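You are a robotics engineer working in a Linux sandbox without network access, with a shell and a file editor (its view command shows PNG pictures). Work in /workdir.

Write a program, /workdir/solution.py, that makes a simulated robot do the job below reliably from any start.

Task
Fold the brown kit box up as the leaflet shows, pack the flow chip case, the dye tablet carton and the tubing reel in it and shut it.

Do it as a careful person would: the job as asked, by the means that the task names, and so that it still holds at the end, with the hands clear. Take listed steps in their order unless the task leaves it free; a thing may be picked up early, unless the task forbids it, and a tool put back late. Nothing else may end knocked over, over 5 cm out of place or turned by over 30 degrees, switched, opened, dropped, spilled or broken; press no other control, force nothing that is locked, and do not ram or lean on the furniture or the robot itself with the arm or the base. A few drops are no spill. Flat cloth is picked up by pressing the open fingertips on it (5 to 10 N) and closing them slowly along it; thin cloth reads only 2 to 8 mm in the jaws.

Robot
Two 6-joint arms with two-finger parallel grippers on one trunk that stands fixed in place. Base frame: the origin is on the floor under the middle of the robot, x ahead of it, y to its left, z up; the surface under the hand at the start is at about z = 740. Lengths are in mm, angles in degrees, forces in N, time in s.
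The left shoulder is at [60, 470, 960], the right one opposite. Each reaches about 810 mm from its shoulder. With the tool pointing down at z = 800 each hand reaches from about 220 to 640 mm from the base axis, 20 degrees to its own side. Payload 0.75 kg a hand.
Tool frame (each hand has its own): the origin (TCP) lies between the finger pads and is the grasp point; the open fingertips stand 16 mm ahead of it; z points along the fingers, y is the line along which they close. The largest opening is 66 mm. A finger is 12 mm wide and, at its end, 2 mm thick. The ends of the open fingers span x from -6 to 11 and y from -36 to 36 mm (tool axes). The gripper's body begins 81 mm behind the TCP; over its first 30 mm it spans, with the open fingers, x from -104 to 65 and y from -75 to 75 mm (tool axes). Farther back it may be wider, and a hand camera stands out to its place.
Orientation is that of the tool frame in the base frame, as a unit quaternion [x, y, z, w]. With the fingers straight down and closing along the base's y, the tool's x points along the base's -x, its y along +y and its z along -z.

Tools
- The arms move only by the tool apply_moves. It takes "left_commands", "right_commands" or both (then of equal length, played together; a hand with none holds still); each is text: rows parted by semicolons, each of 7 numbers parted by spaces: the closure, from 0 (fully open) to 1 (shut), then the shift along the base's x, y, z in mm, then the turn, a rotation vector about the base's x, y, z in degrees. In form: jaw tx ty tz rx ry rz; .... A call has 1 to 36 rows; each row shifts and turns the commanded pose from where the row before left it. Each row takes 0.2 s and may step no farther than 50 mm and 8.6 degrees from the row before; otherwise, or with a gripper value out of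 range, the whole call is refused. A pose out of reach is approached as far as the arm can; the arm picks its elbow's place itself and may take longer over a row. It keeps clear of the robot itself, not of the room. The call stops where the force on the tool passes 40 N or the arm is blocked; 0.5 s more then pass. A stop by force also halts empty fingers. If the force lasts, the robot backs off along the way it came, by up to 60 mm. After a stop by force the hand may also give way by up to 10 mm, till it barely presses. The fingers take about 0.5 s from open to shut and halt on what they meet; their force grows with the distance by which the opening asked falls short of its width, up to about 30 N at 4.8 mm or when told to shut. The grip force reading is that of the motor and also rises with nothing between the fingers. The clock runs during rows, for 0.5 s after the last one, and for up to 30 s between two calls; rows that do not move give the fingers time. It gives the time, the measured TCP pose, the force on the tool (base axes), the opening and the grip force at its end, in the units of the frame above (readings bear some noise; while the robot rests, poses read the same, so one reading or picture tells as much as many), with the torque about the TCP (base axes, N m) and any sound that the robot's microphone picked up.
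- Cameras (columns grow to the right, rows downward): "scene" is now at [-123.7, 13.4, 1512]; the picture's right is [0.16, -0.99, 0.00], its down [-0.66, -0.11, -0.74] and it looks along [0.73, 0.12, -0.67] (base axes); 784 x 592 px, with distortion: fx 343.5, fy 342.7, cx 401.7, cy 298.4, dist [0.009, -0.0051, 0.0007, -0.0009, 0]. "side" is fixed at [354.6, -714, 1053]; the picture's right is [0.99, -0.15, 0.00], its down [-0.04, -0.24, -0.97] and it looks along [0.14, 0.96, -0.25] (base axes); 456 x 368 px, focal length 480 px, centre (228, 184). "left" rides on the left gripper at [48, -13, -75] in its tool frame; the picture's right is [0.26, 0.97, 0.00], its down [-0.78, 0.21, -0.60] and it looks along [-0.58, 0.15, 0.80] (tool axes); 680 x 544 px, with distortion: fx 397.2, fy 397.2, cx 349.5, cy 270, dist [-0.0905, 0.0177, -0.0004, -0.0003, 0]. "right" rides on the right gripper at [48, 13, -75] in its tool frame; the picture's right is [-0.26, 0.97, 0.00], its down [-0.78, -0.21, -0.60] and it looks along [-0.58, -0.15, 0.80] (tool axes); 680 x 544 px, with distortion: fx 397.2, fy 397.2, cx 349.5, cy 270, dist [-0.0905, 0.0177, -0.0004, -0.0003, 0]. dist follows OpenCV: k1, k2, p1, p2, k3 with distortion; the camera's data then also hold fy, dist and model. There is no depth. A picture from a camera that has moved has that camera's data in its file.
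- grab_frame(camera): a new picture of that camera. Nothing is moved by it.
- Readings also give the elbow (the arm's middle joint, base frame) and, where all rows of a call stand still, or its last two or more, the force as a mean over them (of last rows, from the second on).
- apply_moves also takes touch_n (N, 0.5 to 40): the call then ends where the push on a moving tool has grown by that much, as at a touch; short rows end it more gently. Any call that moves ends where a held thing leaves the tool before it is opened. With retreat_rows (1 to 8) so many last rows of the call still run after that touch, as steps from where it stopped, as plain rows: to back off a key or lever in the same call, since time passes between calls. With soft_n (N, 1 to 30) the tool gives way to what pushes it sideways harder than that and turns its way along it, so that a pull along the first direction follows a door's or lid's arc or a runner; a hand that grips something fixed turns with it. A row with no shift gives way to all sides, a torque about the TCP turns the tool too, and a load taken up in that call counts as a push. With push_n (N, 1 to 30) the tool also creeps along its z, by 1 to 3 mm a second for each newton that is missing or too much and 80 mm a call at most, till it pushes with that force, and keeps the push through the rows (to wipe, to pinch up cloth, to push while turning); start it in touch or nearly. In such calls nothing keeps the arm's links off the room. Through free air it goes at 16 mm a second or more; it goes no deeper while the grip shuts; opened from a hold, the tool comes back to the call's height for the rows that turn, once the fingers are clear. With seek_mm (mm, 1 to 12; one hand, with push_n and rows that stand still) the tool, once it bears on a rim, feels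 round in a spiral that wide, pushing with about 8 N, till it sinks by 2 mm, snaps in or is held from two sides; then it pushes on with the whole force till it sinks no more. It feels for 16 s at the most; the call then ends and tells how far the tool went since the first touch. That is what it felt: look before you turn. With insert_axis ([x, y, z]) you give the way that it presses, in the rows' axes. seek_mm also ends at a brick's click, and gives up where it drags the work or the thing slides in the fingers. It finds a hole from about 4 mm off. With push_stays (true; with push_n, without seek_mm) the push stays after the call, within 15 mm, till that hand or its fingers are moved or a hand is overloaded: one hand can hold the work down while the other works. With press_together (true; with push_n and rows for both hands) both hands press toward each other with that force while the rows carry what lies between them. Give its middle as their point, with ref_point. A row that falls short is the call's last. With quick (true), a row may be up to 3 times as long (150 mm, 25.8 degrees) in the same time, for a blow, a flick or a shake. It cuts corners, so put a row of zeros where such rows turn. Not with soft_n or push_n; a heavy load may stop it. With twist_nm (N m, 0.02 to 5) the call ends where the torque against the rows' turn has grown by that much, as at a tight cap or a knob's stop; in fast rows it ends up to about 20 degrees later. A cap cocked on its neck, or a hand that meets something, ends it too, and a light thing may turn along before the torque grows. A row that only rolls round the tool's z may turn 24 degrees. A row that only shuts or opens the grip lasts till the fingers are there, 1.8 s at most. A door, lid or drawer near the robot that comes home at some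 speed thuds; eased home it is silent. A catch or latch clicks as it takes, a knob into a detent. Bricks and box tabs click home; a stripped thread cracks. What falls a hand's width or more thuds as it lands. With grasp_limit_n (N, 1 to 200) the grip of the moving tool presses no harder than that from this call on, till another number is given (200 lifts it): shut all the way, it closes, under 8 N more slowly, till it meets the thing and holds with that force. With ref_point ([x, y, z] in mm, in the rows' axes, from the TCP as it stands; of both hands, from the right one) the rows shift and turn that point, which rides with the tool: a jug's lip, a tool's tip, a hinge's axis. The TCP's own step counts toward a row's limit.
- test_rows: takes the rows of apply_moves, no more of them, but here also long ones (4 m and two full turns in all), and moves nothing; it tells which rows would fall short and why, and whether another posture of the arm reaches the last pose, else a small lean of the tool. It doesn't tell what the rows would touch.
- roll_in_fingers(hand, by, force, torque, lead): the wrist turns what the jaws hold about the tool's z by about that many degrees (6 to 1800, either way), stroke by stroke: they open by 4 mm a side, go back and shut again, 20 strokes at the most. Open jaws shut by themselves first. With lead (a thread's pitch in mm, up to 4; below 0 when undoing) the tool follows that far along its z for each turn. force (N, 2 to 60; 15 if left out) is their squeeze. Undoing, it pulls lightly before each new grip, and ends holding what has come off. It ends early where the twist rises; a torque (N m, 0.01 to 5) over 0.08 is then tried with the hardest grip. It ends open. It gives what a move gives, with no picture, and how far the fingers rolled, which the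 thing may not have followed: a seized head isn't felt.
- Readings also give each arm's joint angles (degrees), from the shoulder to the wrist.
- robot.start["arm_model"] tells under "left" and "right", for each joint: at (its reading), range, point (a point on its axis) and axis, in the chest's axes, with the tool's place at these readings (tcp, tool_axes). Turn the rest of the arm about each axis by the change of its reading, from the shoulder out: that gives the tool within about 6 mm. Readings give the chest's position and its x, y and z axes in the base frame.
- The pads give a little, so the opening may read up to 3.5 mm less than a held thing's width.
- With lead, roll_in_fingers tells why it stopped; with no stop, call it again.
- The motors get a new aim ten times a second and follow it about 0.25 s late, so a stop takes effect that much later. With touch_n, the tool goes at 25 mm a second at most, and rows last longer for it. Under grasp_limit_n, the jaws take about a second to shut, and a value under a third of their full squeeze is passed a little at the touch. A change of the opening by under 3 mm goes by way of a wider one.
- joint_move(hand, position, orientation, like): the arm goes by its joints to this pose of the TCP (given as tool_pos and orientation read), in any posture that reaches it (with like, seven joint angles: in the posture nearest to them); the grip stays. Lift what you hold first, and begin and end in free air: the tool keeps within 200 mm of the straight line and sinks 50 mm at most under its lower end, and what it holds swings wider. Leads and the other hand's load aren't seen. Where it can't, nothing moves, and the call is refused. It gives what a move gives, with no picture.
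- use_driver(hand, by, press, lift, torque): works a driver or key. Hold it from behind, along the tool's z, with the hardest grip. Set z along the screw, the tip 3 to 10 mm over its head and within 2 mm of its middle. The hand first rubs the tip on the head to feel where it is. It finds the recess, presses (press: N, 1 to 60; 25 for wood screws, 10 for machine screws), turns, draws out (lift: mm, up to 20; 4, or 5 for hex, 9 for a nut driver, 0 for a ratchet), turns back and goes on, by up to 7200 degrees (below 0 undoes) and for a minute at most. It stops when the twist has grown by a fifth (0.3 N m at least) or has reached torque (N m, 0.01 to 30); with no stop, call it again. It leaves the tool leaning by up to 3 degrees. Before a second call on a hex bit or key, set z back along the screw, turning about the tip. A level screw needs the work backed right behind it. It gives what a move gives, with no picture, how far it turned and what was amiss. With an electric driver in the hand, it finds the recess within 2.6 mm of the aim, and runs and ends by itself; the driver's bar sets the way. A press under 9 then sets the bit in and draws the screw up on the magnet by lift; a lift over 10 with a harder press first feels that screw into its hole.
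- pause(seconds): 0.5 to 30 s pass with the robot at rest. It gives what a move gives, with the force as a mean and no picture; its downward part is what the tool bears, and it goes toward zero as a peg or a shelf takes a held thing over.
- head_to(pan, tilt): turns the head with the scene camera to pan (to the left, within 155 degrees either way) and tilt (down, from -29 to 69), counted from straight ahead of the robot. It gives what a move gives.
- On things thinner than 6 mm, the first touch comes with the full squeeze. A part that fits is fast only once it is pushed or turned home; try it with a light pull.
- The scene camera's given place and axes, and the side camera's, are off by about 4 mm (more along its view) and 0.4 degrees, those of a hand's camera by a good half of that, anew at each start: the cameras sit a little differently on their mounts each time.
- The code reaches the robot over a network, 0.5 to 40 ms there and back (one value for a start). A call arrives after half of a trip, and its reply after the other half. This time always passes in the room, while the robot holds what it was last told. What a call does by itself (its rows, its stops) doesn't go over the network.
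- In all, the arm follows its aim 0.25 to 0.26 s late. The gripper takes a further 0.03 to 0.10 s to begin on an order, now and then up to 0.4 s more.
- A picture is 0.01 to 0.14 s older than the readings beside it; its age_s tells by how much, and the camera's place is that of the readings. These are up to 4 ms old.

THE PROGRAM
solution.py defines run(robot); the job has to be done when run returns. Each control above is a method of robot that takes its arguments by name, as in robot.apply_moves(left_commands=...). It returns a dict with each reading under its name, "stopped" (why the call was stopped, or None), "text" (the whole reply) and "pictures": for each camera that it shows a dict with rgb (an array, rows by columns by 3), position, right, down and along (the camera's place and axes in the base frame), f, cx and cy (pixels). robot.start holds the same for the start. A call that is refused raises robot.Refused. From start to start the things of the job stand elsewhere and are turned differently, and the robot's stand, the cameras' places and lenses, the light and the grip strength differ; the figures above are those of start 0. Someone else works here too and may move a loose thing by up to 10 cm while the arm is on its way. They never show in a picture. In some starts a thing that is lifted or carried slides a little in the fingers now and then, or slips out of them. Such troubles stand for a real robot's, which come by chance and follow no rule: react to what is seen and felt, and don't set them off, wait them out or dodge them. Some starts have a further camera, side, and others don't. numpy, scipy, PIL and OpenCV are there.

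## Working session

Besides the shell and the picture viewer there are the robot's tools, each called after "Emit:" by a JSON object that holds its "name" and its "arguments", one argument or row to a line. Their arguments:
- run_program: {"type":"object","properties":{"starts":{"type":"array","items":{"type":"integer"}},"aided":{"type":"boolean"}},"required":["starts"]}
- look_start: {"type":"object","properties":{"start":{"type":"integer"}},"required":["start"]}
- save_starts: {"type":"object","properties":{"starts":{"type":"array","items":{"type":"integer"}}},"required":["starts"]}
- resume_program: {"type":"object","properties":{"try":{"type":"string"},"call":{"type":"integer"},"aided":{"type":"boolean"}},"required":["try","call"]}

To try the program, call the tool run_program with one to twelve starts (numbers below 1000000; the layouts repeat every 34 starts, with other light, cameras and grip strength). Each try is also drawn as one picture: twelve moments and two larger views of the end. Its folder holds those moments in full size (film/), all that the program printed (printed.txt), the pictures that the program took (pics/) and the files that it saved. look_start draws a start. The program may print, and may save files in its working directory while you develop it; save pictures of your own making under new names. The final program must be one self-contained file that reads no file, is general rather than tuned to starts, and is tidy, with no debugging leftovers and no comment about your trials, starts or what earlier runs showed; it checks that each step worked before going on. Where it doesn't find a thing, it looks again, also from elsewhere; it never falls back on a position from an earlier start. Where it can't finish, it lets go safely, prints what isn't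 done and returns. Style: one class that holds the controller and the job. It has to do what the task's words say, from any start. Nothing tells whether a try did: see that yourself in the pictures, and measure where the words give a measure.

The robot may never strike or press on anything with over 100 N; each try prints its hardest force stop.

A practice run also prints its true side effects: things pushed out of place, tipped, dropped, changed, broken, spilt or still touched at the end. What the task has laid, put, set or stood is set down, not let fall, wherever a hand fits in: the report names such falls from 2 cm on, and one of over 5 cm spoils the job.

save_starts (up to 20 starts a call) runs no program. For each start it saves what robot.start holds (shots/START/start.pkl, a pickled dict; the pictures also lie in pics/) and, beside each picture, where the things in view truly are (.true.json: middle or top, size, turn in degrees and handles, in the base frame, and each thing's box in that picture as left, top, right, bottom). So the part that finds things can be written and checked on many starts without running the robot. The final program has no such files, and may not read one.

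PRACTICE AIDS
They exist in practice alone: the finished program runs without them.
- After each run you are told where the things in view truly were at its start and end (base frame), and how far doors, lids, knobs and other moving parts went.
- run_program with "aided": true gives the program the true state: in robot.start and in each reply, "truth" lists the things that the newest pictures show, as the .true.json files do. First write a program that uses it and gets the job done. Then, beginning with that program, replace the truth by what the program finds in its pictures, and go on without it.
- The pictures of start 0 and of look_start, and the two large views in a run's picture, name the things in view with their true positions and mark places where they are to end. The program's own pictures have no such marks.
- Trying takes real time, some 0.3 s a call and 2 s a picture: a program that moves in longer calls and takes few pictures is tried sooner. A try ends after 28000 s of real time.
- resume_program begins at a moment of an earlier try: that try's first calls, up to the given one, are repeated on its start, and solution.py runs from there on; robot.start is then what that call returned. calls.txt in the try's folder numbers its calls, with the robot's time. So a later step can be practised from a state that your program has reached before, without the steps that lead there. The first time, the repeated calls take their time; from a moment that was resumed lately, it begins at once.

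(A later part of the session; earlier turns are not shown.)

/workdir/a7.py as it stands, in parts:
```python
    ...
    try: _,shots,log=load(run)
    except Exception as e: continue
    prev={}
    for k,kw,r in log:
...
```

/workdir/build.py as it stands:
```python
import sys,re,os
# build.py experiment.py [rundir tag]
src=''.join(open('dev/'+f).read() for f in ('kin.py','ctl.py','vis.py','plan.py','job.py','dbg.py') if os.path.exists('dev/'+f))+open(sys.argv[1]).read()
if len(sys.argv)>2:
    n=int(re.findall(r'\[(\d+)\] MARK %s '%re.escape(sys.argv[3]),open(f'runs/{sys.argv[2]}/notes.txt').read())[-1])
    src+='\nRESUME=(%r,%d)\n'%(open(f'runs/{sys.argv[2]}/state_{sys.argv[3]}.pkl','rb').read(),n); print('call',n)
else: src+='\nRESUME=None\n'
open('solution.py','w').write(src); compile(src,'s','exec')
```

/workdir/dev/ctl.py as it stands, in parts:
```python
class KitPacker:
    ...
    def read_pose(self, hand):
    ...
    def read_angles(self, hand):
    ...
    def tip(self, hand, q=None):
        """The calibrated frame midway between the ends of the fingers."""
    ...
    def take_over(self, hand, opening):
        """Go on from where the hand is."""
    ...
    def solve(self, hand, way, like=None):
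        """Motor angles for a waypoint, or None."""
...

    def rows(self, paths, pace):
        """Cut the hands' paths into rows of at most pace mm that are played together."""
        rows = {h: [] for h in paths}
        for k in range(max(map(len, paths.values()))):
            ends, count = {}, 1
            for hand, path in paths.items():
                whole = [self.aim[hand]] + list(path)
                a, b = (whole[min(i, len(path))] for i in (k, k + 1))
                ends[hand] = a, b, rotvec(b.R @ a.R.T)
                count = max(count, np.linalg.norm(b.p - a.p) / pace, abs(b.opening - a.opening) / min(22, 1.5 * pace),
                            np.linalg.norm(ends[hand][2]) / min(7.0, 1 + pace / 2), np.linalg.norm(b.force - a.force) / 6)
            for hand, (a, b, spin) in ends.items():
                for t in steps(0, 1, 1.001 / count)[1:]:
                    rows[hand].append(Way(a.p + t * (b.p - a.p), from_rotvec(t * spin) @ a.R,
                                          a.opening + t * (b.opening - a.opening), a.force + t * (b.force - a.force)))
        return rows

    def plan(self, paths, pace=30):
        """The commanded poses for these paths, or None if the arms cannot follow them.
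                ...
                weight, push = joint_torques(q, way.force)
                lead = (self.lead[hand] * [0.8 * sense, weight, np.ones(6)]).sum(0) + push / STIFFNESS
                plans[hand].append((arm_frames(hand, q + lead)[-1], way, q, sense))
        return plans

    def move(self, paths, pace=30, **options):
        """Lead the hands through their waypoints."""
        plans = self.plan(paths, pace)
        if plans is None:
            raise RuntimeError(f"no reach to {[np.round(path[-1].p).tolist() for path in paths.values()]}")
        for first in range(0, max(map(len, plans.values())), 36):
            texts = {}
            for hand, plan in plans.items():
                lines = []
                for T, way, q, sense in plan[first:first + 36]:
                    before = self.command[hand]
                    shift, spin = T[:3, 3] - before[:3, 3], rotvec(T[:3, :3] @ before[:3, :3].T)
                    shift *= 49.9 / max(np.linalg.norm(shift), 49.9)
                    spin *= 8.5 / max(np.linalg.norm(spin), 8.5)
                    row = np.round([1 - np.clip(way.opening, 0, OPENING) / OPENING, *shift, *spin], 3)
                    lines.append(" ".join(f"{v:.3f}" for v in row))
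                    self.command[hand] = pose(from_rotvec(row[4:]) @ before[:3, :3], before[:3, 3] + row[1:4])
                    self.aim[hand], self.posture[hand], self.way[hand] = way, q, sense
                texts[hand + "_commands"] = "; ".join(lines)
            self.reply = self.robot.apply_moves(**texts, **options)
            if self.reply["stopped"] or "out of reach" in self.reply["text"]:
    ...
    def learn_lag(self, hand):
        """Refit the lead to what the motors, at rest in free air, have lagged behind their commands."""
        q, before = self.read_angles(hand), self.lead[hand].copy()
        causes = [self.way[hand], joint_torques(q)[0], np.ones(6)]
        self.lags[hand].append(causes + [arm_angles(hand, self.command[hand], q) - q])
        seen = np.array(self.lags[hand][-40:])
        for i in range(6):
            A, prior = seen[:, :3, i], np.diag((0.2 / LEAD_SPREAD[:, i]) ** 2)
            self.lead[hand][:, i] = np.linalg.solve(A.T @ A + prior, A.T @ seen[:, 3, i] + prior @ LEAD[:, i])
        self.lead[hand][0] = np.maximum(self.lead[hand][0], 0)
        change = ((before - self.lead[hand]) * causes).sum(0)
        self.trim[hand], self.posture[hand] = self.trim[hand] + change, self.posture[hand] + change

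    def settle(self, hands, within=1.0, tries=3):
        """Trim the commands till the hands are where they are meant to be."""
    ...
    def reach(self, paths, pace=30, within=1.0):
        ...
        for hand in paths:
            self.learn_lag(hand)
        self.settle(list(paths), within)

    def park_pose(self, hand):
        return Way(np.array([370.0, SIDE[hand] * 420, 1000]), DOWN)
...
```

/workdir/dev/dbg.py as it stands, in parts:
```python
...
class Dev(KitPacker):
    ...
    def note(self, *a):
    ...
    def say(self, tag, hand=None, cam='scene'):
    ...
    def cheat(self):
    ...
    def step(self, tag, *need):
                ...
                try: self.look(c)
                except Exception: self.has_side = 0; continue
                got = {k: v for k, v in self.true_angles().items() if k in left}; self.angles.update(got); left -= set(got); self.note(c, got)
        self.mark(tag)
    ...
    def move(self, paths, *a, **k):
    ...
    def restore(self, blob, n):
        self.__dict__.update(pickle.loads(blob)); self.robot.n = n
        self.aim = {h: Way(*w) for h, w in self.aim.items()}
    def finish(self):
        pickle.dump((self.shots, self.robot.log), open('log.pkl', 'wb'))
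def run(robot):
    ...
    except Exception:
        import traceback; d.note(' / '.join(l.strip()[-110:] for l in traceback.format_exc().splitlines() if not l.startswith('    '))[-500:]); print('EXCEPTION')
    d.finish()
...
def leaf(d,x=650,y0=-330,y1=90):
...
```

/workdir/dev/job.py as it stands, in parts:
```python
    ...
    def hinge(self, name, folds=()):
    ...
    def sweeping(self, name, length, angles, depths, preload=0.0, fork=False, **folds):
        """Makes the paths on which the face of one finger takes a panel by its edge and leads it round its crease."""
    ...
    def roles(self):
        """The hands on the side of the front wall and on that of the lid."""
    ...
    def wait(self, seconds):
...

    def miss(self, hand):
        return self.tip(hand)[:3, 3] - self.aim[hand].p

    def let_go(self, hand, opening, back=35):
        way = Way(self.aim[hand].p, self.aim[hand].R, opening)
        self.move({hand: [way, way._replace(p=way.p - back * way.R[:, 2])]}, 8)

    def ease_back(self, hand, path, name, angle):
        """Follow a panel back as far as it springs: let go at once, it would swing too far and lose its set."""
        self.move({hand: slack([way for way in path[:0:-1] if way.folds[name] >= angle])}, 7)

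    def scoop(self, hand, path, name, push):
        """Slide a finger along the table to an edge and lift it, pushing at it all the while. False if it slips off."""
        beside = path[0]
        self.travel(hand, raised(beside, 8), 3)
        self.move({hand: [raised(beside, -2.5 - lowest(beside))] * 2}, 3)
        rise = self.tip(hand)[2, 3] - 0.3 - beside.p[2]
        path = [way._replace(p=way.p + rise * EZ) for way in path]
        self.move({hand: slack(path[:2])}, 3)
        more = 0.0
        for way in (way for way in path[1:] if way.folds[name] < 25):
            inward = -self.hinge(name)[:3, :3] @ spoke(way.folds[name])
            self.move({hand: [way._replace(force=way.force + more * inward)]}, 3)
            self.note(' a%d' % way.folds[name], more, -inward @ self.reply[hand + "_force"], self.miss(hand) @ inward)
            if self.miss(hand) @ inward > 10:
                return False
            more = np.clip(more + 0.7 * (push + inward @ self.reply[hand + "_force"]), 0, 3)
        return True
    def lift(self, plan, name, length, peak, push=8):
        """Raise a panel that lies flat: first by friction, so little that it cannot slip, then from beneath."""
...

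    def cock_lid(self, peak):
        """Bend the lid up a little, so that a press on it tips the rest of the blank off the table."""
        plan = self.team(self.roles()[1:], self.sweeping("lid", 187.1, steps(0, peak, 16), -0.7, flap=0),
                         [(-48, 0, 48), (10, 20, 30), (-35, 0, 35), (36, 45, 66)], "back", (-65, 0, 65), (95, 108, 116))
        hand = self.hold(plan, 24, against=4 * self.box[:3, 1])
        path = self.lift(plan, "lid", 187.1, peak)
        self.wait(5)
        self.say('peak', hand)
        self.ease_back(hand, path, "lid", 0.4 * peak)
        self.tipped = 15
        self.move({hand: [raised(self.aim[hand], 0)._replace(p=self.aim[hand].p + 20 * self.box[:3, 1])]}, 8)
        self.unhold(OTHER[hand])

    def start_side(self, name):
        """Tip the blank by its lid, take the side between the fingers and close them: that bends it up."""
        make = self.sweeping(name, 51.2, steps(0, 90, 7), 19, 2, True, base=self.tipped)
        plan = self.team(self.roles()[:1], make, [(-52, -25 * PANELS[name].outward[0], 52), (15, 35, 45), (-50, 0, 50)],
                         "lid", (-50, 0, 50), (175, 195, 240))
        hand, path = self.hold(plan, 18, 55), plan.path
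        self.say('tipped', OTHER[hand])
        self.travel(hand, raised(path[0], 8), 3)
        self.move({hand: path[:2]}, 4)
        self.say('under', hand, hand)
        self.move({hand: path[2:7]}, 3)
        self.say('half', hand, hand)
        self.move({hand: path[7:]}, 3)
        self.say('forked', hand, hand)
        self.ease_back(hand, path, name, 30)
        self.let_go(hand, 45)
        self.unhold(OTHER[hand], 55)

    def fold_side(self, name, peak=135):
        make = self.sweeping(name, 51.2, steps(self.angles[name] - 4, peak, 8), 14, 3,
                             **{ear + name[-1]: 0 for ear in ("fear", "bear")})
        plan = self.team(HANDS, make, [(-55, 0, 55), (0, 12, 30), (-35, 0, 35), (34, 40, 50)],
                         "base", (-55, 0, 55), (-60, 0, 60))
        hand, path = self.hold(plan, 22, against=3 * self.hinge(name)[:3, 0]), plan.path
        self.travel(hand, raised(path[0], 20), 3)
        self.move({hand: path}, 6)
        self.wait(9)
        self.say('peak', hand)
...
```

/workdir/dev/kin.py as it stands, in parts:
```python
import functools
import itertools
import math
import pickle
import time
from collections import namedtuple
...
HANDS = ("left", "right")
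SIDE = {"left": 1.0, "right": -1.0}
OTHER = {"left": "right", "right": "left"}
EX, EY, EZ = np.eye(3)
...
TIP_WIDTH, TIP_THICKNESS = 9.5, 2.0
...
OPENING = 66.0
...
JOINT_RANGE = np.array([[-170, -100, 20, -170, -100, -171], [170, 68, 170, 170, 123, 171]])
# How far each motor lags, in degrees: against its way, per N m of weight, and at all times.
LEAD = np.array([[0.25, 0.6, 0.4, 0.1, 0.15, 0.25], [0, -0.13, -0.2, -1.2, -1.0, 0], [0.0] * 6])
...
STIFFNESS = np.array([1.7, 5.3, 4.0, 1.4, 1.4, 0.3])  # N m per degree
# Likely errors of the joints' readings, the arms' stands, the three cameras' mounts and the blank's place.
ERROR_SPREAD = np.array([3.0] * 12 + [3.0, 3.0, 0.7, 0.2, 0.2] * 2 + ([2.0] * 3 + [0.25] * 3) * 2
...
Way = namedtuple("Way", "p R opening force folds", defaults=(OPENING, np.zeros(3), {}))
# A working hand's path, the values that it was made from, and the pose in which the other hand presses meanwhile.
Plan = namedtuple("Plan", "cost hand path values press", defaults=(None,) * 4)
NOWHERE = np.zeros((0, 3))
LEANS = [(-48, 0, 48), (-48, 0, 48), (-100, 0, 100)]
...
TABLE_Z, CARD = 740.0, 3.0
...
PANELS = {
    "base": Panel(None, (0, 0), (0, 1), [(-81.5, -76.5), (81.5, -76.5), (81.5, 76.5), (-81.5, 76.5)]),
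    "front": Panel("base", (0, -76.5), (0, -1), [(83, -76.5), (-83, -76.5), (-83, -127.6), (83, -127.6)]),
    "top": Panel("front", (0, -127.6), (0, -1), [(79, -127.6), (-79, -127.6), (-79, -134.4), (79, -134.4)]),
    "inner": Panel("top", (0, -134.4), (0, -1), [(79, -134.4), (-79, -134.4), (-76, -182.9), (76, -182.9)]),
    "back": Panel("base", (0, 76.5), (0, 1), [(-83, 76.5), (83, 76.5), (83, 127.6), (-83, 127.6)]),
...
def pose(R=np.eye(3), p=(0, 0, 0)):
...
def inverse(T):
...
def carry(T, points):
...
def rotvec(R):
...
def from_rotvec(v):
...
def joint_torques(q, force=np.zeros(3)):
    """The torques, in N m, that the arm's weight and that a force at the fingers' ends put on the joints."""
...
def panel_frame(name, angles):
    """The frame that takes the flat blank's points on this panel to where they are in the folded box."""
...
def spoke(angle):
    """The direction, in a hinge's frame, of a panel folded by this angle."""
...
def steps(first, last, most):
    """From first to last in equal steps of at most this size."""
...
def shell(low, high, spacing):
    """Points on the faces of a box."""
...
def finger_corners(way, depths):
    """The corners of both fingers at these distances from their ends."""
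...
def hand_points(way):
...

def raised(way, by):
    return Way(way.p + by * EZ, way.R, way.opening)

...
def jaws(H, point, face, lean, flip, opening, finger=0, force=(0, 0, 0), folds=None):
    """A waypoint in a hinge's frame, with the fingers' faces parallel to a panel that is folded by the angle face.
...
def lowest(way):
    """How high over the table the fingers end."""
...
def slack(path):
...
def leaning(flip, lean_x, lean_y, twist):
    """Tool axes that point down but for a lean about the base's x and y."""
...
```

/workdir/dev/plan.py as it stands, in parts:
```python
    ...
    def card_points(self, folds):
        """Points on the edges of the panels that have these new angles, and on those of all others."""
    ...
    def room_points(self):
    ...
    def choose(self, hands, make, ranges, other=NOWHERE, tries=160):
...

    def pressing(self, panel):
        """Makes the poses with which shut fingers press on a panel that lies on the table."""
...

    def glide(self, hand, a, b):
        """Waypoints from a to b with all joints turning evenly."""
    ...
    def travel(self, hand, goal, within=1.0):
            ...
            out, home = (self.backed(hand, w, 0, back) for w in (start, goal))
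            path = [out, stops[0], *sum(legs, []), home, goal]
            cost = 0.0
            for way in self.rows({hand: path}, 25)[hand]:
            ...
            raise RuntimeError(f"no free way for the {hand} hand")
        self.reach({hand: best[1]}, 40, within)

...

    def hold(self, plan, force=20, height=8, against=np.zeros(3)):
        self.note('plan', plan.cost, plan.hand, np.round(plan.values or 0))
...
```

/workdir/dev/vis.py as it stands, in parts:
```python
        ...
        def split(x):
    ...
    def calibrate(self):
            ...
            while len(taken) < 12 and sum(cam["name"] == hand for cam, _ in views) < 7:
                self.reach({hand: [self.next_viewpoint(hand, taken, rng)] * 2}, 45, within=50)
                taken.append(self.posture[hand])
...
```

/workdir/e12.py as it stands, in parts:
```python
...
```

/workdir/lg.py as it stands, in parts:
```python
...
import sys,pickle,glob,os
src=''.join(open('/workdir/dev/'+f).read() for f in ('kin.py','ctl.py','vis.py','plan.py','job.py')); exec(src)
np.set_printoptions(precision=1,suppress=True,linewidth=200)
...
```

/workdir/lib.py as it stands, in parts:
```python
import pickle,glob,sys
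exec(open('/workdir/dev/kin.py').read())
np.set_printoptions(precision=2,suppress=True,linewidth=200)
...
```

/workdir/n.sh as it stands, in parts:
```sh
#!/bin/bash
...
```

```bash
cd /workdir && python3 - <<'E'
import re
def sub(f,a,b,n=1):
    s=open(f).read(); assert a in s,(f,a); open(f,'w').write(s.replace(a,b) if n==0 else s.replace(a,b,n))
k='dev/kin.py'; s=open(k).read()
a=s.index('# How far each motor lags'); b=s.index('# Likely errors')
s=s[:a]+'''# How far each motor lags, in degrees: against its way, that per N m of load, per N m of weight, and at all times.
LEAD = np.array([[0.28, 0.1, 0.1, 0.08, 0.1, 0.25], [0, 0.105, 0.11, 0, 0, 0],
                 [0, -0.16, -0.21, -1.0, -0.5, 0], [0.0] * 6])
LEAD_SPREAD = np.array([[0.1, 0.08, 0.08, 0.04, 0.04, 0.08], [1e-3, 0.025, 0.03, 1e-3, 1e-3, 1e-3],
                        [1e-3, 0.04, 0.06, 0.5, 0.5, 1e-3], [0.06, 0.15, 0.15, 0.06, 0.06, 0.06]])
STIFFNESS = np.array([1.7, 4.4, 3.6, 1.4, 1.4, 0.3])  # N m per degree
'''+s[b:]
s=s.replace('''and the pose in which the other hand presses meanwhile.
Plan = namedtuple("Plan", "cost hand path values press"''','''and the path by which the other hand takes hold first.
Plan = namedtuple("Plan", "cost hand path values hold"''')
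open(k,'w').write(s)
c='dev/ctl.py'
sub(c,'''                lead = (self.lead[hand] * [0.8 * sense, weight, np.ones(6)]).sum(0) + push / STIFFNESS
''','''                causes = [0.85 * sense, 0.85 * sense * np.abs(weight - push), weight, np.ones(6)]
                lead = (self.lead[hand] * causes).sum(0) + push / STIFFNESS
''')
sub(c,'''        causes = [self.way[hand], joint_torques(q)[0], np.ones(6)]
''','''        weight = joint_torques(q)[0]
        causes = [self.way[hand], self.way[hand] * np.abs(weight), weight, np.ones(6)]
''')
sub(c,'seen[:, :3, i]','seen[:, :4, i]'); sub(c,'seen[:, 3, i]','seen[:, 4, i]')
sub(c,'''        self.lead[hand][0] = np.maximum(self.lead[hand][0], 0)
''','''        self.lead[hand][:2] = np.maximum(self.lead[hand][:2], 0)
''')
s=open(c).read(); a=s.index('    def settle('); b=s.index('    def park_pose')
s=s[:a]+'''    def miss(self, hand):
        return self.tip(hand)[:3, 3] - self.aim[hand].p

    def correct(self, hand, gain, most):
        """Trim the later commands, by so many degrees at most, against what the motors now lack."""
        lack = self.solve(hand, self.aim[hand], self.posture[hand]) - self.read_angles(hand)
        self.trim[hand] = np.clip(self.trim[hand] + gain * lack, -most, most)

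    def reach(self, hand, path, within=1.0):
        """Move through free air, slow down and come to rest this near to the goal."""
        self.trim[hand] = np.zeros(6)
        rows = [self.aim[hand]] + self.rows({hand: path}, 40)[hand]
        self.move({hand: rows[1:-1] + [between(*rows[-2:], t) for t in (0.5, 0.8, 0.95, 1)]}, 45)
        if self.lags[hand] is not None:
            self.learn_lag(hand)
        for _ in range(3):
            if np.linalg.norm(self.miss(hand)) > within:
                self.correct(hand, 0.8, 1.5)
                self.move({hand: rows[-1:]})

    def follow(self, hand, path, pace, most=0.8):
        """Go from waypoint to waypoint, making up for what the card holds the hand back."""
        for way in path:
            self.move({hand: [way]}, pace)
            self.correct(hand, 0.5, most)

'''+s[b:]
s=s.replace('''        if self.lags[hand] is not None:
            self.learn_lag(hand)
''','''        self.learn_lag(hand)
''')
a=s.index('    def rows('); b=s.index('    def plan(')
s=s[:a]+'''    def rows(self, paths, pace):
        """Cut the hands' paths into rows of at most pace mm that are played together."""
        rows = {h: [] for h in paths}
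        for k in range(max(map(len, paths.values()))):
            ends, count = {}, 1
            for hand, path in paths.items():
                whole = [self.aim[hand]] + list(path)
                ends[hand] = a, b = [whole[min(i, len(path))] for i in (k, k + 1)]
                count = max(count, np.linalg.norm(b.p - a.p) / pace, abs(b.opening - a.opening) / min(22, 1.5 * pace),
                            np.linalg.norm(rotvec(b.R @ a.R.T)) / min(7.0, 1 + pace / 2),
                            np.linalg.norm(b.force - a.force) / 6)
            for hand in paths:
                rows[hand] += [between(*ends[hand], t) for t in steps(0, 1, 1.001 / count)[1:]]
        return rows

'''+s[b:]
open(c,'w').write(s)
sub(k,'def raised(way, by):','''def between(a, b, t):
    return Way(a.p + t * (b.p - a.p), from_rotvec(t * rotvec(b.R @ a.R.T)) @ a.R,
               a.opening + t * (b.opening - a.opening), a.force + t * (b.force - a.force))


def drawn(way, by, opening):
    """The waypoint drawn back along the fingers."""
    return Way(way.p - by * way.R[:, 2], way.R, opening, folds=way.folds)


def raised(way, by):''')
sub(k,'''    return Way(way.p + by * EZ, way.R, way.opening)''','''    return Way(way.p + by * EZ, way.R, way.opening, folds=way.folds)''')
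sub('dev/vis.py','self.reach({hand: [self.next_viewpoint(hand, taken, rng)] * 2}, 45, within=50)','self.reach(hand, [self.next_viewpoint(hand, taken, rng)], 50)')
p='dev/plan.py'
sub(p,'self.reach({hand: best[1]}, 40, within)','self.reach(hand, best[1], within)')
sub(p,'path = [out, stops[0], *sum(legs, []), home, goal]','''path = [out, stops[0], *sum(legs, []), home, goal]
            path = [a for a, b in zip(path, path[1:]) if np.abs(a.p - b.p).max() + 50 * np.abs(a.R - b.R).max() > 1] + [goal]''')
s=open(p).read(); a=s.index('    def pressing('); b=s.index('    def glide(')
s=s[:a]+'''    def pressing(self, panel, us, vs, force, against=np.zeros(3), height=8):
        """A task: press shut fingers on a panel, within these ranges on the blank, till it lies on the table."""
        def make(flip, u, v, lean_x, lean_y, twist):
            way = Way(carry(self.box, [u, v, CARD]), leaning(flip, lean_x, lean_y, twist), 0.0, folds={panel: 0.0})
            way = raised(way, CARD - lowest(way))
            return [raised(way, height), way, way._replace(force=-force * EZ), way._replace(force=against - force * EZ)]
        return make, [us, vs, *LEANS]

    def pinching(self, name, radius, angle, along):
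        """A task: take a wall between the fingers, down to this distance from its crease."""
        H = self.hinge(name)

        def make(flip, place, lean):
            way = jaws(H, radius * spoke(angle) + place * EY, angle, lean, flip, 0.0, folds={name: angle})
            return [drawn(way, (66 - radius) / spoke(lean)[0], 34), drawn(way, 0, 34), way, way]
        return make, [along, (-48, 0, 48)]

    def team(self, hands, work, hold):
        """The best plan for one of these hands to do the first task while the other hand does the second."""
        best, apart = Plan(np.inf), {}
        middle = hold[0](1, *np.array(hold[1])[:, 1])[-1].p
        for attempt, hand in itertools.product(range(4), hands):
            if best.cost < 0.15 * attempt:
                break
            if attempt % 2 == 0:
                apart[hand] = shell(*middle + np.outer([-1, 1], [60, 20, 60]) + [0, -SIDE[hand] * (130 - 25 * attempt), 120], 30)
            first = self.choose([hand], *work, apart[hand])
            if first.hand is None:
                continue
            path = first.path
            moved = np.vstack([self.card_points(way.folds)[0] for way in path[::-2]])
            swept = np.vstack([hand_points(way) for way in path[::-2] + [raised(path[0], 40)]])
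            self.furniture, kept = np.vstack([self.furniture, moved[moved[:, 2] > TABLE_Z + 10]]), self.furniture
            second = self.choose([OTHER[hand]], *hold, swept, 60 * len(hold[1]))
            self.furniture = kept
            if second.hand:
                apart[hand] = hand_points(second.path[-1])
                cost = self.cost(hand, path, self.room_points(), NOWHERE) + second.cost
                best = min(best, first._replace(cost=cost, hold=second.path), key=lambda plan: plan.cost)
        return best

'''+s[b:]
a=s.index('    def hold(')
s=s[:a]+'''    @contextlib.contextmanager
    def holding(self, hands, work, hold):
        """Plan the two tasks and keep the hold while the work is done."""
        plan = self.team(hands, work, hold)
        self.note('plan', plan.cost, plan.hand, np.round(plan.values or 0))
        if plan.cost > 1.5:
            raise RuntimeError("the hands do not get at the box")
        holder = OTHER[plan.hand]
        self.travel(holder, plan.hold[0], 4)
        self.move({holder: plan.hold[1:]}, 6)
        yield plan
        self.move({holder: plan.hold[1::-1] + [raised(plan.hold[0], 15)]}, 6)
'''
open(p,'w').write(s)
sub(k,'import functools','import contextlib\nimport functools')
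j='dev/job.py'; s=open(j).read()
s=s.replace('''    def miss(self, hand):
        return self.tip(hand)[:3, 3] - self.aim[hand].p

''','')
a=s.index('    def cock_lid(')
s=s[:a]+'''    def cock_lid(self, peak):
        """Bend the lid up a little, so that a press on it tips the rest of the blank off the table."""
        work = (self.sweeping("lid", 187.1, steps(0, peak, 16), -0.7, flap=0),
                [(-48, 0, 48), (10, 20, 30), (-35, 0, 35), (36, 45, 66)])
        hold = self.pressing("back", (-65, 0, 65), (95, 108, 116), 24, 4 * self.box[:3, 1])
        with self.holding(self.roles()[1:], work, hold) as plan:
            hand, path = plan.hand, self.lift(plan, "lid", 187.1, peak)
            self.wait(5)
            self.say('peak', hand)
            self.ease_back(hand, path, "lid", 0.4 * peak)
            self.tipped = 15
            self.move({hand: [raised(self.aim[hand], 0)._replace(p=self.aim[hand].p + 20 * self.box[:3, 1])]}, 8)

    def start_side(self, name):
        """Tip the blank by its lid, take the side between the fingers and close them: that bends it up."""
        work = (self.sweeping(name, 51.2, steps(0, 90, 7), 19, 2, True, base=self.tipped),
                [(-52, -25 * PANELS[name].outward[0], 52), (15, 35, 45), (-50, 0, 50)])
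        hold = self.pressing("lid", (-50, 0, 50), (175, 195, 240), 18, height=55)
        with self.holding(self.roles()[:1], work, hold) as (_, hand, path, _, _):
            self.say('tipped', OTHER[hand])
            self.travel(hand, raised(path[0], 8), 3)
            self.move({hand: path[:2]}, 4)
            self.say('under', hand, hand)
            self.move({hand: path[2:7]}, 3)
            self.say('half', hand, hand)
            self.move({hand: path[7:]}, 3)
            self.say('forked', hand, hand)
            self.ease_back(hand, path, name, 30)
            self.let_go(hand, 45)

    def fold_side(self, name, peak=146):
        work = (self.sweeping(name, 51.2, steps(self.angles[name] - 4, peak, 8), 14, 3,
                              **{ear + name[-1]: 0 for ear in ("fear", "bear")}),
                [(-25, 0, 25), (0, 12, 30), (-40, 0, 40), (34, 40, 50)])
        hold = self.pressing("base", (-55, 0, 55), (-30, 0, 30), 24, 3 * self.hinge(name)[:3, 0])
        with self.holding(HANDS, work, hold) as (_, hand, path, _, _):
            self.travel(hand, raised(path[0], 20), 3)
            self.follow(hand, path, 6)
            self.wait(9)
            self.say('peak', hand)
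            self.ease_back(hand, path, name, 70)
            self.let_go(hand, path[0].opening + 8)

    def fold_ear(self, name, peak):
        """Push an ear round with the shut fingers."""
        side = PANELS[name].parent
        H = self.hinge(name, {side: 85})
        up, first = np.sign(H[2, 1]), self.angles[name] - 12

        def make(flip, radius, lean_x, lean_y, twist):
            R = leaning(flip, lean_x, lean_y, twist)
            corners = finger_corners(Way(np.zeros(3), H[:3, :3].T @ R, 0), (0, 16))
            path = []
            for a in steps(first, peak, 14):
                on = spoke(a + 90)
                point = radius * spoke(a) + up * 9 * EY - (CARD / 2 + (corners @ on).max()) * on
                path.append(Way(carry(H, point), R, 0.0, H[:3, :3] @ on * 1.2 * (a > first + 15), {name: max(a, first + 12)}))
            return path

        work = make, [(36, 42, 46), (-35, 0, 35), (-35, 0, 35), (-90, 0, 90)]
        with self.holding(HANDS, work, self.pinching(side, 22, 85, (-50, 0, 50))) as (_, hand, path, _, _):
            self.say('held', OTHER[hand])
            self.travel(hand, raised(path[0], 25), 3)
            self.follow(hand, path, 8)
            self.wait(3)
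            self.say('peak', hand)
            back = slack([way for way in path[::-1] if way.folds[name] > 0.45 * peak])
            self.move({hand: back + [raised(back[-1], 30)]}, 10)
            self.say('back', OTHER[hand])

    def on_inner_wall(self, G, front, rolled, along):
        """The creases' angles, a point on the outside of the inner wall and the way to push it, in the frame G."""
        top = min(0.7 * rolled, 90)
        folds = {"front": front, "top": top, "inner": rolled - top}
        T = inverse(G) @ self.box @ panel_frame("inner", folds)
        return folds, carry(T, [along, -170, 0]), T[:3, 2]

    def raise_front(self):
        """Lift the front wall by the inner wall's edge and lead it up against the ears."""
        work = (self.sweeping("front", 106.4, steps(0, 96, 24), (-0.7, 5, 5, 10, 13), inner=0),
                [(-18, 0, 18), (10, 20, 30), (-35, 0, 35), (36, 42, 50)])
        hold = self.pressing("base", (-45, 0, 45), (0, 30, 62), 24, -4 * self.box[:3, 1])
        with self.holding(self.roles()[:1], work, hold) as plan:
            path = self.lift(plan, "front", 106.4, 96)
            self.say('up', plan.hand)
            self.ease_back(plan.hand, path, "front", 45)
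            self.let_go(plan.hand, path[0].opening + 8)

    def roll_over(self):
        """Push the inner wall over the ears with one finger and squeeze it home against the other."""
        G = self.hinge("top", {"front": 90})
        front, rolled = self.angles["front"] - 10, self.angles["top"] + self.angles["inner"]
        stages = [(a, rolled) for a in steps(front, 90, 10)] + [(90, a) for a in steps(rolled, 180, 10)[1:]]

        def make(flip, along, tilt, lean):
            path = []
            for a, b in stages:
                folds, point, on = self.on_inner_wall(G, a, b, along)
                face = -tilt * np.clip((165 - b) / 60, 0, 1)
                opening = 48 if b < 90 else min((point - [1.5, 0, -3]) @ spoke(face + 90), 48)
                force = on * 3 if b < 90 else on * EX * 3
                path.append(jaws(G, point - TIP_THICKNESS * EZ * (b < 90), face, lean, flip, opening, 1, force,
                                 {**folds, "fear+": 90, "fear-": 90}))
            return path

        work = make, [(-30, 0, 30), (8, 18, 30), (-30, 0, 30)]
        hold = self.pressing("base", (-45, 0, 45), (10, 40, 62), 20)
        with self.holding(self.roles()[:1], work, hold) as (_, hand, path, _, _):
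            self.travel(hand, raised(path[0], 30), 3)
            for k in range(0, len(path), 2):
                self.follow(hand, path[k:k + 2], 4)
                self.say(str([round(a) for a in path[k:k + 2][-1].folds.values()][:3]), hand, hand)
            self.move({hand: [raised(path[-1], 0)._replace(opening=0)] * 3}, 4)
            self.say('squeezed', hand, hand)
            self.let_go(hand, 30, 50)
'''
open(j,'w').write(s)
sub('dev/dbg.py','''        self.aim = {h: Way(*w) for h, w in self.aim.items()}
    def finish''','''        self.aim = {h: Way(*w) for h, w in self.aim.items()}
        if self.lead['left'].shape != LEAD.shape: self.lead = {h: LEAD.copy() for h in HANDS}; self.lags = {h: [] for h in HANDS}
    def finish''')
E
python3 build.py e12.py 030_start2 s- && python3 dry.py 030_start2
```

```text
call 113
[113] plan 0.30 right [ 1.  3.  0. 38. 39.]
[140] step f+ 9.49
[140] plan 0.29 left [ 1. 22.  0. 35. 40.]
[169] step f- 14.35
[169] plan 0.56 left [ -1.  43. -25.   7.   0.]
[192] step e+ 19.38
[192] plan 0.77 left [ -1.  42. -17.  -9. -25.]
[215] step e- 21.78
[215] plan 0.04 left [ -1. -10.  20. -12.  42.]
[243] step front 23.03
[243] plan 0.10 left [-1. -0. 20.  1.]
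[277] step roll 27.85
```

Emit:
{"name": "resume_program", "arguments": {
  "try": "030_start2",
  "call": 113,
  "aided": true
}}

```text
start 2: the program ran to its end; ended at 666 s after 183 calls; force stops 0; side effects: kitbox is still touched; kitbox front is still touched; kitbox inner is still touched; picture: runs/033_start2/film.png
truly, at the start (base frame, mm): brown kit box middle [409.0, 7.0, 741.0], turned -174.0 degrees; flow chip case middle [539.0, 295.0, 749.0], turned 75.0 degrees; brown kit box inside top [409.0, 6.0, 743.0], turned -174.0 degrees; dye tablet carton middle [351.0, 259.0, 749.0], turned 76.0 degrees; tubing reel middle [324.0, -370.0, 749.0], turned -8.0 degrees; brown kit box right back ear middle [312.0, -105.0, 741.0], turned to 0.0 degrees (shut 90.0, open 0.0); brown kit box right lid wing middle [333.0, -204.0, 741.0], turned to 0.0 degrees (shut 90.0, open 0.0); brown kit box back wall middle [419.0, -95.0, 741.0], turned to -0.0 degrees (shut 90.0, open 0.0); brown kit box lid middle [429.0, -191.0, 741.0], turned to 0.0 degrees (shut 90.0, open 0.0); brown kit box right side middle [302.0, -4.0, 741.0], turned to -0.0 degrees (shut 90.0, open 0.0); brown kit box inner wall middle [393.0, 166.0, 741.0], turned to -0.0 degrees (shut 90.0, open 0.0); brown kit box lid flap middle [438.0, -283.0, 741.0], turned to 0.0 degrees (shut 90.0, open 0.0); brown kit box wall top middle [395.0, 138.0, 741.0], turned to -0.0 degrees (shut 90.0, open 0.0); brown kit box left back ear middle [525.0, -83.0, 741.0], turned to 0.0 degrees (shut 90.0, open 0.0); brown kit box left lid wing middle [525.0, -185.0, 741.0], turned to 0.0 degrees (shut 90.0, open 0.0); brown kit box front wall middle [398.0, 109.0, 741.0], turned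 to -0.0 degrees (shut 90.0, open 0.0)
truly, at the end (base frame, mm): brown kit box middle [401.0, 11.0, 741.0], turned -173.0 degrees; flow chip case middle [539.0, 295.0, 749.0], turned 75.0 degrees; brown kit box inside top [402.0, 9.0, 743.0], turned -173.0 degrees; dye tablet carton middle [351.0, 259.0, 749.0], turned 76.0 degrees; tubing reel middle [324.0, -370.0, 749.0], turned -8.0 degrees; brown kit box inner wall middle [394.0, 65.0, 779.0], turned to 76.1 degrees (shut 90.0, open 0.0); brown kit box wall top middle [392.0, 86.0, 794.0], turned to 58.3 degrees (shut 90.0, open 0.0); brown kit box front wall middle [391.0, 88.0, 767.0], turned to 87.8 degrees (shut 90.0, open 0.0); brown kit box back wall middle [415.0, -91.0, 741.0], turned to 0.0 degrees (shut 90.0, open 0.0); brown kit box left front ear middle [445.0, 91.0, 769.0], turned to 89.8 degrees (shut 90.0, open 0.0); brown kit box right front ear middle [338.0, 77.0, 769.0], turned to 89.6 degrees (shut 90.0, open 0.0); brown kit box right back ear middle [329.0, -101.0, 767.0], turned to -5.6 degrees (shut 90.0, open 0.0); brown kit box right side middle [319.0, 0.0, 767.0], turned to 86.1 degrees (shut 90.0, open 0.0); brown kit box left side middle [484.0, 22.0, 767.0], turned to 86.0 degrees (shut 90.0, open 0.0); brown kit box left back ear middle [498.0, -79.0, 767.0], turned to -0.9 degrees (shut 90.0, open 0.0); brown kit box lid middle [427.0, -184.0, 762.0], turned to 16.7 degrees (shut 90.0, open 0.0)
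truly, parts that move: brown kit box right back ear turns from 90 (shut) to 0 (open) degrees: 0 at the start, -17.5 to 0.1 on the way, -5.6 at the end; brown kit box right lid wing turns from 90 (shut) to 0 (open) degrees: 0 at the start, 0 to 0.2 on the way, 0.2 at the end; brown kit box back wall turns from 90 (shut) to 0 (open) degrees: -0 at the start, -1.8 to 0.2 on the way, 0 at the end; brown kit box lid turns from 90 (shut) to 0 (open) degrees: 0 at the start, 0 to 16.7 on the way, 16.7 at the end; brown kit box right side turns from 90 (shut) to 0 (open) degrees: -0 at the start, -0 to 142.5 on the way, 86.1 at the end; brown kit box inner wall turns from 90 (shut) to 0 (open) degrees: -0 at the start, -0 to 76.2 on the way, 76.1 at the end; brown kit box lid flap turns from 90 (shut) to 0 (open) degrees: 0 at the start, 0 to 1.2 on the way, 1 at the end; brown kit box wall top turns from 90 (shut) to 0 (open) degrees: -0 at the start, -0 to 63.2 on the way, 58.3 at the end
EXCEPTION
```

```bash
cd /workdir && ./n.sh | grep -v '] a[0-9]'
```

```text
[114] start side-=27
[114] plan 0.30 right [ 1. 3. 0. 38. 39.]
[135] peak back=0 bear+=-18 box=[ 400 6 741 -173 0] fear+=-18 side+=142 | err [2.3 0.7 0.5] F [6 2 8] o 41
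[143] => f+ bear+=-6 box=[ 400 7 742 -172 0] fear+=-6 lid=16 side+=84
[143] MARK f+ t 365.40
[143] plan 0.26 left [ 1. 22. 0. 35. 40.]
[166] peak bear-=-9 box=[ 399 9 741 -172 0] fear-=-9 side-=139 | err [-3.4 -0.1 1.9] F [-5 0 7] o 42
[174] => f- fear-=-1 side-=82
[174] MARK f- t 432.30
[174] plan 0.64 left [ -1. 43. -21. 7. -41.]
[177] held bear-=-1 box=[ 400 9 742 -172 0] | err [ 0.1 -0.3 -0.2] F [2 1 0] o 2
[193] peak box=[ 400 10 741 -172 0] fear+=153 | err [ 0.2 1.1 -0.1] F [ 0 -2 2] o 0
[195] back fear+=88 | err [-0.6 -1.5 -0.3] F [1 1 2] o 2
[201] => e+ 
[201] MARK e+ t 491.40
[201] plan 0.89 left [ -1. 41. -21. -3. 38.]
[204] held side-=84 | err [-0.2 -2.6 1.2] F [2 2 3] o 2
[220] peak box=[ 400 11 741 -172 0] fear-=150 | err [-1.5 -0.2 0.1] F [ 2 -3 1] o 0
[222] back fear-=86 | err [ 0.1 -3.9 1.3] F [0 0 4] o 2
[228] => e- side-=82
[228] MARK e- t 546.60
[228] plan 0.04 left [ -1. -10. 18. -18. 41.]
[247] pried box=[ 401 11 741 -172 0] inner=1 top=1 | err [-0.9 1.2 -0.9] F [-2 1 -2] o 42
[257] up box=[ 401 12 741 -172 0] fear+=89 fear-=89 front=85 inner=7 top=17 | err [-2.2 0.1 1.2] F [ 2 -4 0] o 42
[265] => front box=[ 400 11 742 -172 0] fear+=88 fear-=86 front=41 inner=1 top=9
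[265] MARK front t 625.30
[265] plan 0.07 left [-1. 2. 18. -1.]
[271] [41, 7, 3] box=[ 401 11 741 -172 0] front=42 inner=6 top=15 | err [-2.1 2.7 4.6] F [ 0 -3 1] o 48
[274] [60, 7, 3] front=62 inner=3 top=11 | err [ 0. 0.6 -1.6] F [ 1 -2 -1] o 48
[277] [80, 7, 3] fear-=87 front=77 top=12 | err [ 0.4 -0.6 -1.9] F [ 1 -3 0] o 48
[280] [90, 14, 6] fear+=91 fear-=91 front=90 inner=4 top=13 | err [ 0.5 -0.4 -0.8] F [ 1 -3 1] o 48
[283] [90, 28, 12] fear+=97 fear-=94 inner=11 side-=82 top=25 | err [ 0.4 -0.7 -0.2] F [ 2 -4 3] o 48
[286] [90, 42, 18] fear+=100 fear-=97 inner=12 top=44 | err [ 0.4 0.5 -0.2] F [ 2 -4 4] o 48
[289] [90, 56, 24] fear-=99 inner=15 side-=83 top=58 | err [0.5 0.4 1.8] F [ 1 -3 6] o 48
[292] [90, 70, 30] fear+=97 fear-=97 inner=31 side-=85 top=63 | err [ 0. -0.9 3.4] F [ 4 -7 13] o 43
[295] [90, 84, 36] fear+=94 fear-=94 inner=67 side+=86 top=59 | err [-2.6 -2.9 0.2] F [ 4 -8 10] o 37
[296] Traceback (most recent call last): / File "solution.py", line 1054, in run / File "solution.py", line 1079, in experiment / File "solution.py", line 950, in roll_over / File "solution.py", line 461, in follow / Fil
```

```bash
cd /workdir && tail -1 runs/033_start2/notes.txt | cut -c300-; python3 - <<'E'
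exec(open('/workdir/lg.py').read().split("if __name__")[0])
_,s,l=load('033'); print(l[-1][1]); print(l[-1][2]['text'][:900])
E
P=runs/033_start2/pics; python3 mont.py /tmp/m.png 2 0.8 $(ls $P/*left.png | tail -2)
```

```text
early: stopped in row 2 (left hand): the held thing left the tool; the commanded pose is now the measured one
{'left_commands': '0.473 -0.903 -1.246 -2.081 1.260 -0.065 -0.207; 0.496 0.272 0.399 -2.023 1.397 0.074 0.098'}
time_s: 666.0
left_tool_pos: [394.7, 69.1, 780.7]
left_orientation: [-0.037, 0.996, -0.08, 0.032]
left_force: [-0.1, -0.7, 1.6]
left_wrist_torque: [0.02, 0.02, -0.02]
left_opening: 36.9
left_finger_force: 1.9
left_joint angles: [49.0, 41.1, 0.0, 83.4, 4.1, 46.2, 50.6]
left_elbow: [219.1, 287.2, 1147.1]
right_tool_pos: [391.1, -52.2, 754.0]
right_orientation: [0.909, 0.278, 0.049, -0.307]
right_force: [-0.4, -0.7, 4.4]
right_wrist_torque: [-0.02, -0.01, 0.0]
right_opening: 0.0
right_finger_force: 18.4
right_joint angles: [40.9, 44.5, 0.0, 91.9, 57.0, 36.3, 141.5]
right_elbow: [251.1, -305.0, 1132.1]
left joints allow a turn about the tool's z of: [220.0, -120.0]
chest position: [-0.1, 0.0, 959.9]
chest axes: [[1.0, 0.0, 0.0001], [0.0, 1.0, 0.0], [-0.0001, 0.0, 1.0]]
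head pan, tilt: [-0.1, 55.1]
stopped in row 2 (left hand): the held thing left the tool; the commanded pose is now the measu
```

View /tmp/m.png

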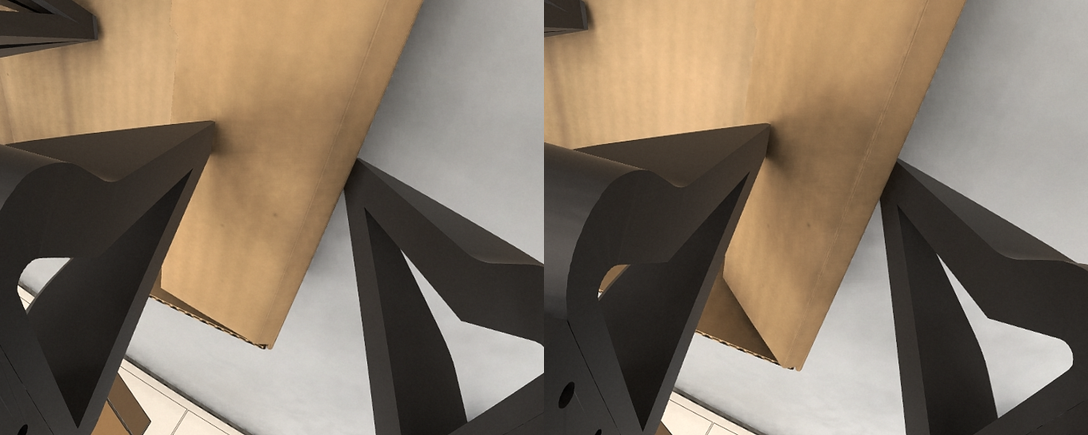

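```bash
cd /workdir && python3 - <<'E'
exec(open('/workdir/lg.py').read().split("if __name__")[0])
_,s,l=load('033')
for k,kw,r in l[-9:]:
    if 'right_force' in r: print(k,r['right_force'],r['right_tool_pos'],r['left_force'],r['left_finger_force'],r['left_opening'])
print(l[-1][2]['text'][780:]); print([k for k in l[-1][2]])
E
```

```text
apply_moves [-1.0, -1.8, 19.9] [390.9, -51.8, 753.7] [-1.6, 2.7, 5.9] 0.1 48.3
apply_moves [-0.8, -1.6, 20.8] [390.9, -51.8, 753.7] [-1.5, 2.6, 4.8] 1.0 44.1
apply_moves [-1.1, -1.8, 18.6] [391.0, -51.9, 753.7] [-5.2, 6.7, 12.9] 3.8 43.3
apply_moves [-1.5, -2.2, 20.8] [391.0, -51.9, 753.7] [-6.1, 6.3, 10.3] 2.2 40.3
apply_moves [-1.4, -2.4, 21.2] [391.1, -51.9, 753.7] [-5.3, 7.5, 9.6] 3.8 36.9
apply_moves [-0.4, -0.7, 4.4] [391.1, -52.2, 754.0] [-0.1, -0.7, 1.6] 1.9 36.9
 pan, tilt: [-0.1, 55.1]
stopped in row 2 (left hand): the held thing left the tool; the commanded pose is now the measured one
['stopped', 'text', 'time_s', 'left_tool_pos', 'left_orientation', 'left_force', 'left_wrist_torque', 'left_opening', 'left_finger_force', 'left_joint angles', 'left_elbow', 'right_tool_pos', 'right_orientation', 'right_force', 'right_wrist_torque', 'right_opening', 'right_finger_force', 'right_joint angles', 'right_elbow', "left joints allow a turn about the tool's z of", 'chest position', 'chest axes', 'head pan, tilt', 'stopped in row 2 (left hand)', 'truth']
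```

```bash
cd /workdir && cat > ed.py <<'E'
def sub(f,a,b,n=1):
    f='/workdir/dev/'+f+'.py'; s=open(f).read(); assert a in s,(f,a); open(f,'w').write(s.replace(a,b) if n==0 else s.replace(a,b,n))
def put(f,name,text,after=None):
    """replace (or add) the method or function of this name"""
    import re
    f='/workdir/dev/'+f+'.py'; s=open(f).read()
    def span(name):
        m=re.search(r'^( *)(@[\w.()]+\n *)?def %s\('%name,s,re.M)
        if not m: return None
        e=re.search(r'\n+(?= {0,%d}\S)'%len(m.group(1)),s[m.end():])
        return m.start(),(m.end()+e.start() if e else len(s.rstrip('\n')))
    sp=span(name); text=text.strip('\n'); gap='\n\n' if text.startswith(' ') else '\n\n\n'
    if sp and not text: s=s[:sp[0]]+s[sp[1]:].lstrip('\n')
    elif sp: s=s[:sp[0]]+text+s[sp[1]:]
    elif after: e=span(after)[1]; s=s[:e]+gap+text+s[e:]
    else: s=s.rstrip('\n')+gap+text+'\n'
    open(f,'w').write(s)
E
python3 - <<'E'
import sys; sys.path.insert(0,'/workdir')
from ed import *
sub('kin','import pickle','import pickle\nimport re')
put('ctl','move','''
    def move(self, paths, pace=30, **options):
        """Lead the hands through their waypoints. Card that slides out between the fingers does not end the move."""
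        plans = self.plan(paths, pace)
        if plans is None:
            raise RuntimeError(f"no reach to {[np.round(path[-1].p).tolist() for path in paths.values()]}")
        while any(plans.values()):
            self.reply = self.robot.apply_moves(**{h + "_commands": self.spell(h, plans[h][:36]) for h in plans}, **options)
            done, stopped = 36, self.reply["stopped"] or "out of reach" * ("out of reach" in self.reply["text"])
            if "held thing" in stopped:
                self.command = {h: self.read_pose(h) for h in HANDS}
                count = max(map(len, plans.values()))
                done = min(int((re.findall(r"row (\\d+)", stopped) or [36])[0]), count - 1)
                plans = {h: plans.get(h) or self.plan({h: [self.aim[h]]})[h] * count for h in HANDS}
            elif stopped:
                for hand in HANDS:
                    self.take_over(hand, self.aim[hand].opening)
                raise RuntimeError("a move ended early: " + stopped)
            plans = {h: plan[done:] for h, plan in plans.items()}
''')
put('ctl','spell','''
    def spell(self, hand, plan):
        """The text of a plan's rows, which count as commanded from now on."""
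        lines = []
        for T, self.aim[hand], self.posture[hand], self.way[hand] in plan:
            before = self.command[hand]
            shift, spin = T[:3, 3] - before[:3, 3], rotvec(T[:3, :3] @ before[:3, :3].T)
            shift *= 49.9 / max(np.linalg.norm(shift), 49.9)
            spin *= 8.5 / max(np.linalg.norm(spin), 8.5)
            row = np.round([1 - np.clip(self.aim[hand].opening / OPENING, 0, 1), *shift, *spin], 3)
            lines.append(" ".join(f"{v:.3f}" for v in row))
            self.command[hand] = pose(from_rotvec(row[4:]) @ before[:3, :3], before[:3, 3] + row[1:4])
        return "; ".join(lines)
''','plan')
sub('dbg',"""d.note(' / '.join(l.strip()[-110:] for l in traceback.format_exc().splitlines() if not l.startswith('    '))[-500:])""","""d.note('EXC', repr(e)[:150], [(f.name, f.lineno) for f in traceback.extract_tb(e.__traceback__)][:1:-1][:4])""")
sub('dbg','    except Exception:\n        import','    except Exception as e:\n        import')
E
cat > e15.py <<'E'
def experiment(d):
    leaf(d); d.say('start'); d.cheat()
    d.roll_over(); d.step('roll')
E
python3 build.py e15.py 033_start2 front
```

```text
call 265
```

Emit:
{"name": "resume_program", "arguments": {
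  "try": "033_start2",
  "call": 265,
  "aided": true
}}

```text
start 2: the program ran to its end; ended at 699 s after 55 calls; force stops 0; side effects: none; picture: runs/034_start2/film.png
truly, at the start (base frame, mm): brown kit box middle [409.0, 7.0, 741.0], turned -174.0 degrees; flow chip case middle [539.0, 295.0, 749.0], turned 75.0 degrees; brown kit box inside top [409.0, 6.0, 743.0], turned -174.0 degrees; dye tablet carton middle [351.0, 259.0, 749.0], turned 76.0 degrees; tubing reel middle [324.0, -370.0, 749.0], turned -8.0 degrees; brown kit box right back ear middle [312.0, -105.0, 741.0], turned to 0.0 degrees (shut 90.0, open 0.0); brown kit box right lid wing middle [333.0, -204.0, 741.0], turned to 0.0 degrees (shut 90.0, open 0.0); brown kit box back wall middle [419.0, -95.0, 741.0], turned to -0.0 degrees (shut 90.0, open 0.0); brown kit box lid middle [429.0, -191.0, 741.0], turned to 0.0 degrees (shut 90.0, open 0.0); brown kit box right side middle [302.0, -4.0, 741.0], turned to -0.0 degrees (shut 90.0, open 0.0); brown kit box inner wall middle [393.0, 166.0, 741.0], turned to -0.0 degrees (shut 90.0, open 0.0); brown kit box lid flap middle [438.0, -283.0, 741.0], turned to 0.0 degrees (shut 90.0, open 0.0); brown kit box wall top middle [395.0, 138.0, 741.0], turned to -0.0 degrees (shut 90.0, open 0.0); brown kit box left back ear middle [525.0, -83.0, 741.0], turned to 0.0 degrees (shut 90.0, open 0.0); brown kit box left lid wing middle [525.0, -185.0, 741.0], turned to 0.0 degrees (shut 90.0, open 0.0); brown kit box front wall middle [398.0, 109.0, 741.0], turned to -0.0 degrees (shut 90.0, open 0.0)
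truly, at the end (base frame, mm): brown kit box middle [404.0, 10.0, 742.0], turned -174.0 degrees; flow chip case middle [539.0, 295.0, 749.0], turned 75.0 degrees; brown kit box inside top [405.0, 8.0, 743.0], turned -174.0 degrees; dye tablet carton middle [351.0, 259.0, 749.0], turned 76.0 degrees; tubing reel middle [324.0, -370.0, 749.0], turned -8.0 degrees; brown kit box lid flap middle [436.0, -272.0, 791.0], turned to 1.0 degrees (shut 90.0, open 0.0); brown kit box right lid wing middle [331.0, -199.0, 764.0], turned to 0.2 degrees (shut 90.0, open 0.0); brown kit box lid middle [426.0, -185.0, 763.0], turned to 17.3 degrees (shut 90.0, open 0.0); brown kit box left lid wing middle [523.0, -177.0, 764.0], turned to 0.2 degrees (shut 90.0, open 0.0); brown kit box wall top middle [392.0, 118.0, 785.0], turned to 34.3 degrees (shut 90.0, open 0.0); brown kit box inner wall middle [395.0, 96.0, 800.0], turned to 65.5 degrees (shut 90.0, open 0.0); brown kit box right back ear middle [330.0, -101.0, 767.0], turned to -5.6 degrees (shut 90.0, open 0.0); brown kit box front wall middle [394.0, 102.0, 762.0], turned to 51.9 degrees (shut 90.0, open 0.0); brown kit box left front ear middle [452.0, 91.0, 771.0], turned to 85.5 degrees (shut 90.0, open 0.0); brown kit box right front ear middle [342.0, 78.0, 770.0], turned to 87.5 degrees (shut 90.0, open 0.0); brown kit box back wall middle [416.0, -92.0, 741.0], turned to -0.0 degrees (shut 90.0, open 0.0)
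truly, parts that move: brown kit box right back ear turns from 90 (shut) to 0 (open) degrees: 0 at the start, -17.5 to 0.1 on the way, -5.6 at the end; brown kit box right lid wing turns from 90 (shut) to 0 (open) degrees: 0 at the start, 0 to 0.2 on the way, 0.2 at the end; brown kit box back wall turns from 90 (shut) to 0 (open) degrees: -0 at the start, -1.8 to 0.2 on the way, -0 at the end; brown kit box lid turns from 90 (shut) to 0 (open) degrees: 0 at the start, 0 to 17.3 on the way, 17.3 at the end; brown kit box right side turns from 90 (shut) to 0 (open) degrees: -0 at the start, -0 to 142.5 on the way, 84.7 at the end; brown kit box inner wall turns from 90 (shut) to 0 (open) degrees: -0 at the start, -0 to 119.9 on the way, 65.5 at the end; brown kit box lid flap turns from 90 (shut) to 0 (open) degrees: 0 at the start, 0 to 1.2 on the way, 1 at the end; brown kit box wall top turns from 90 (shut) to 0 (open) degrees: -0 at the start, -0 to 65.3 on the way, 34.3 at the end
```

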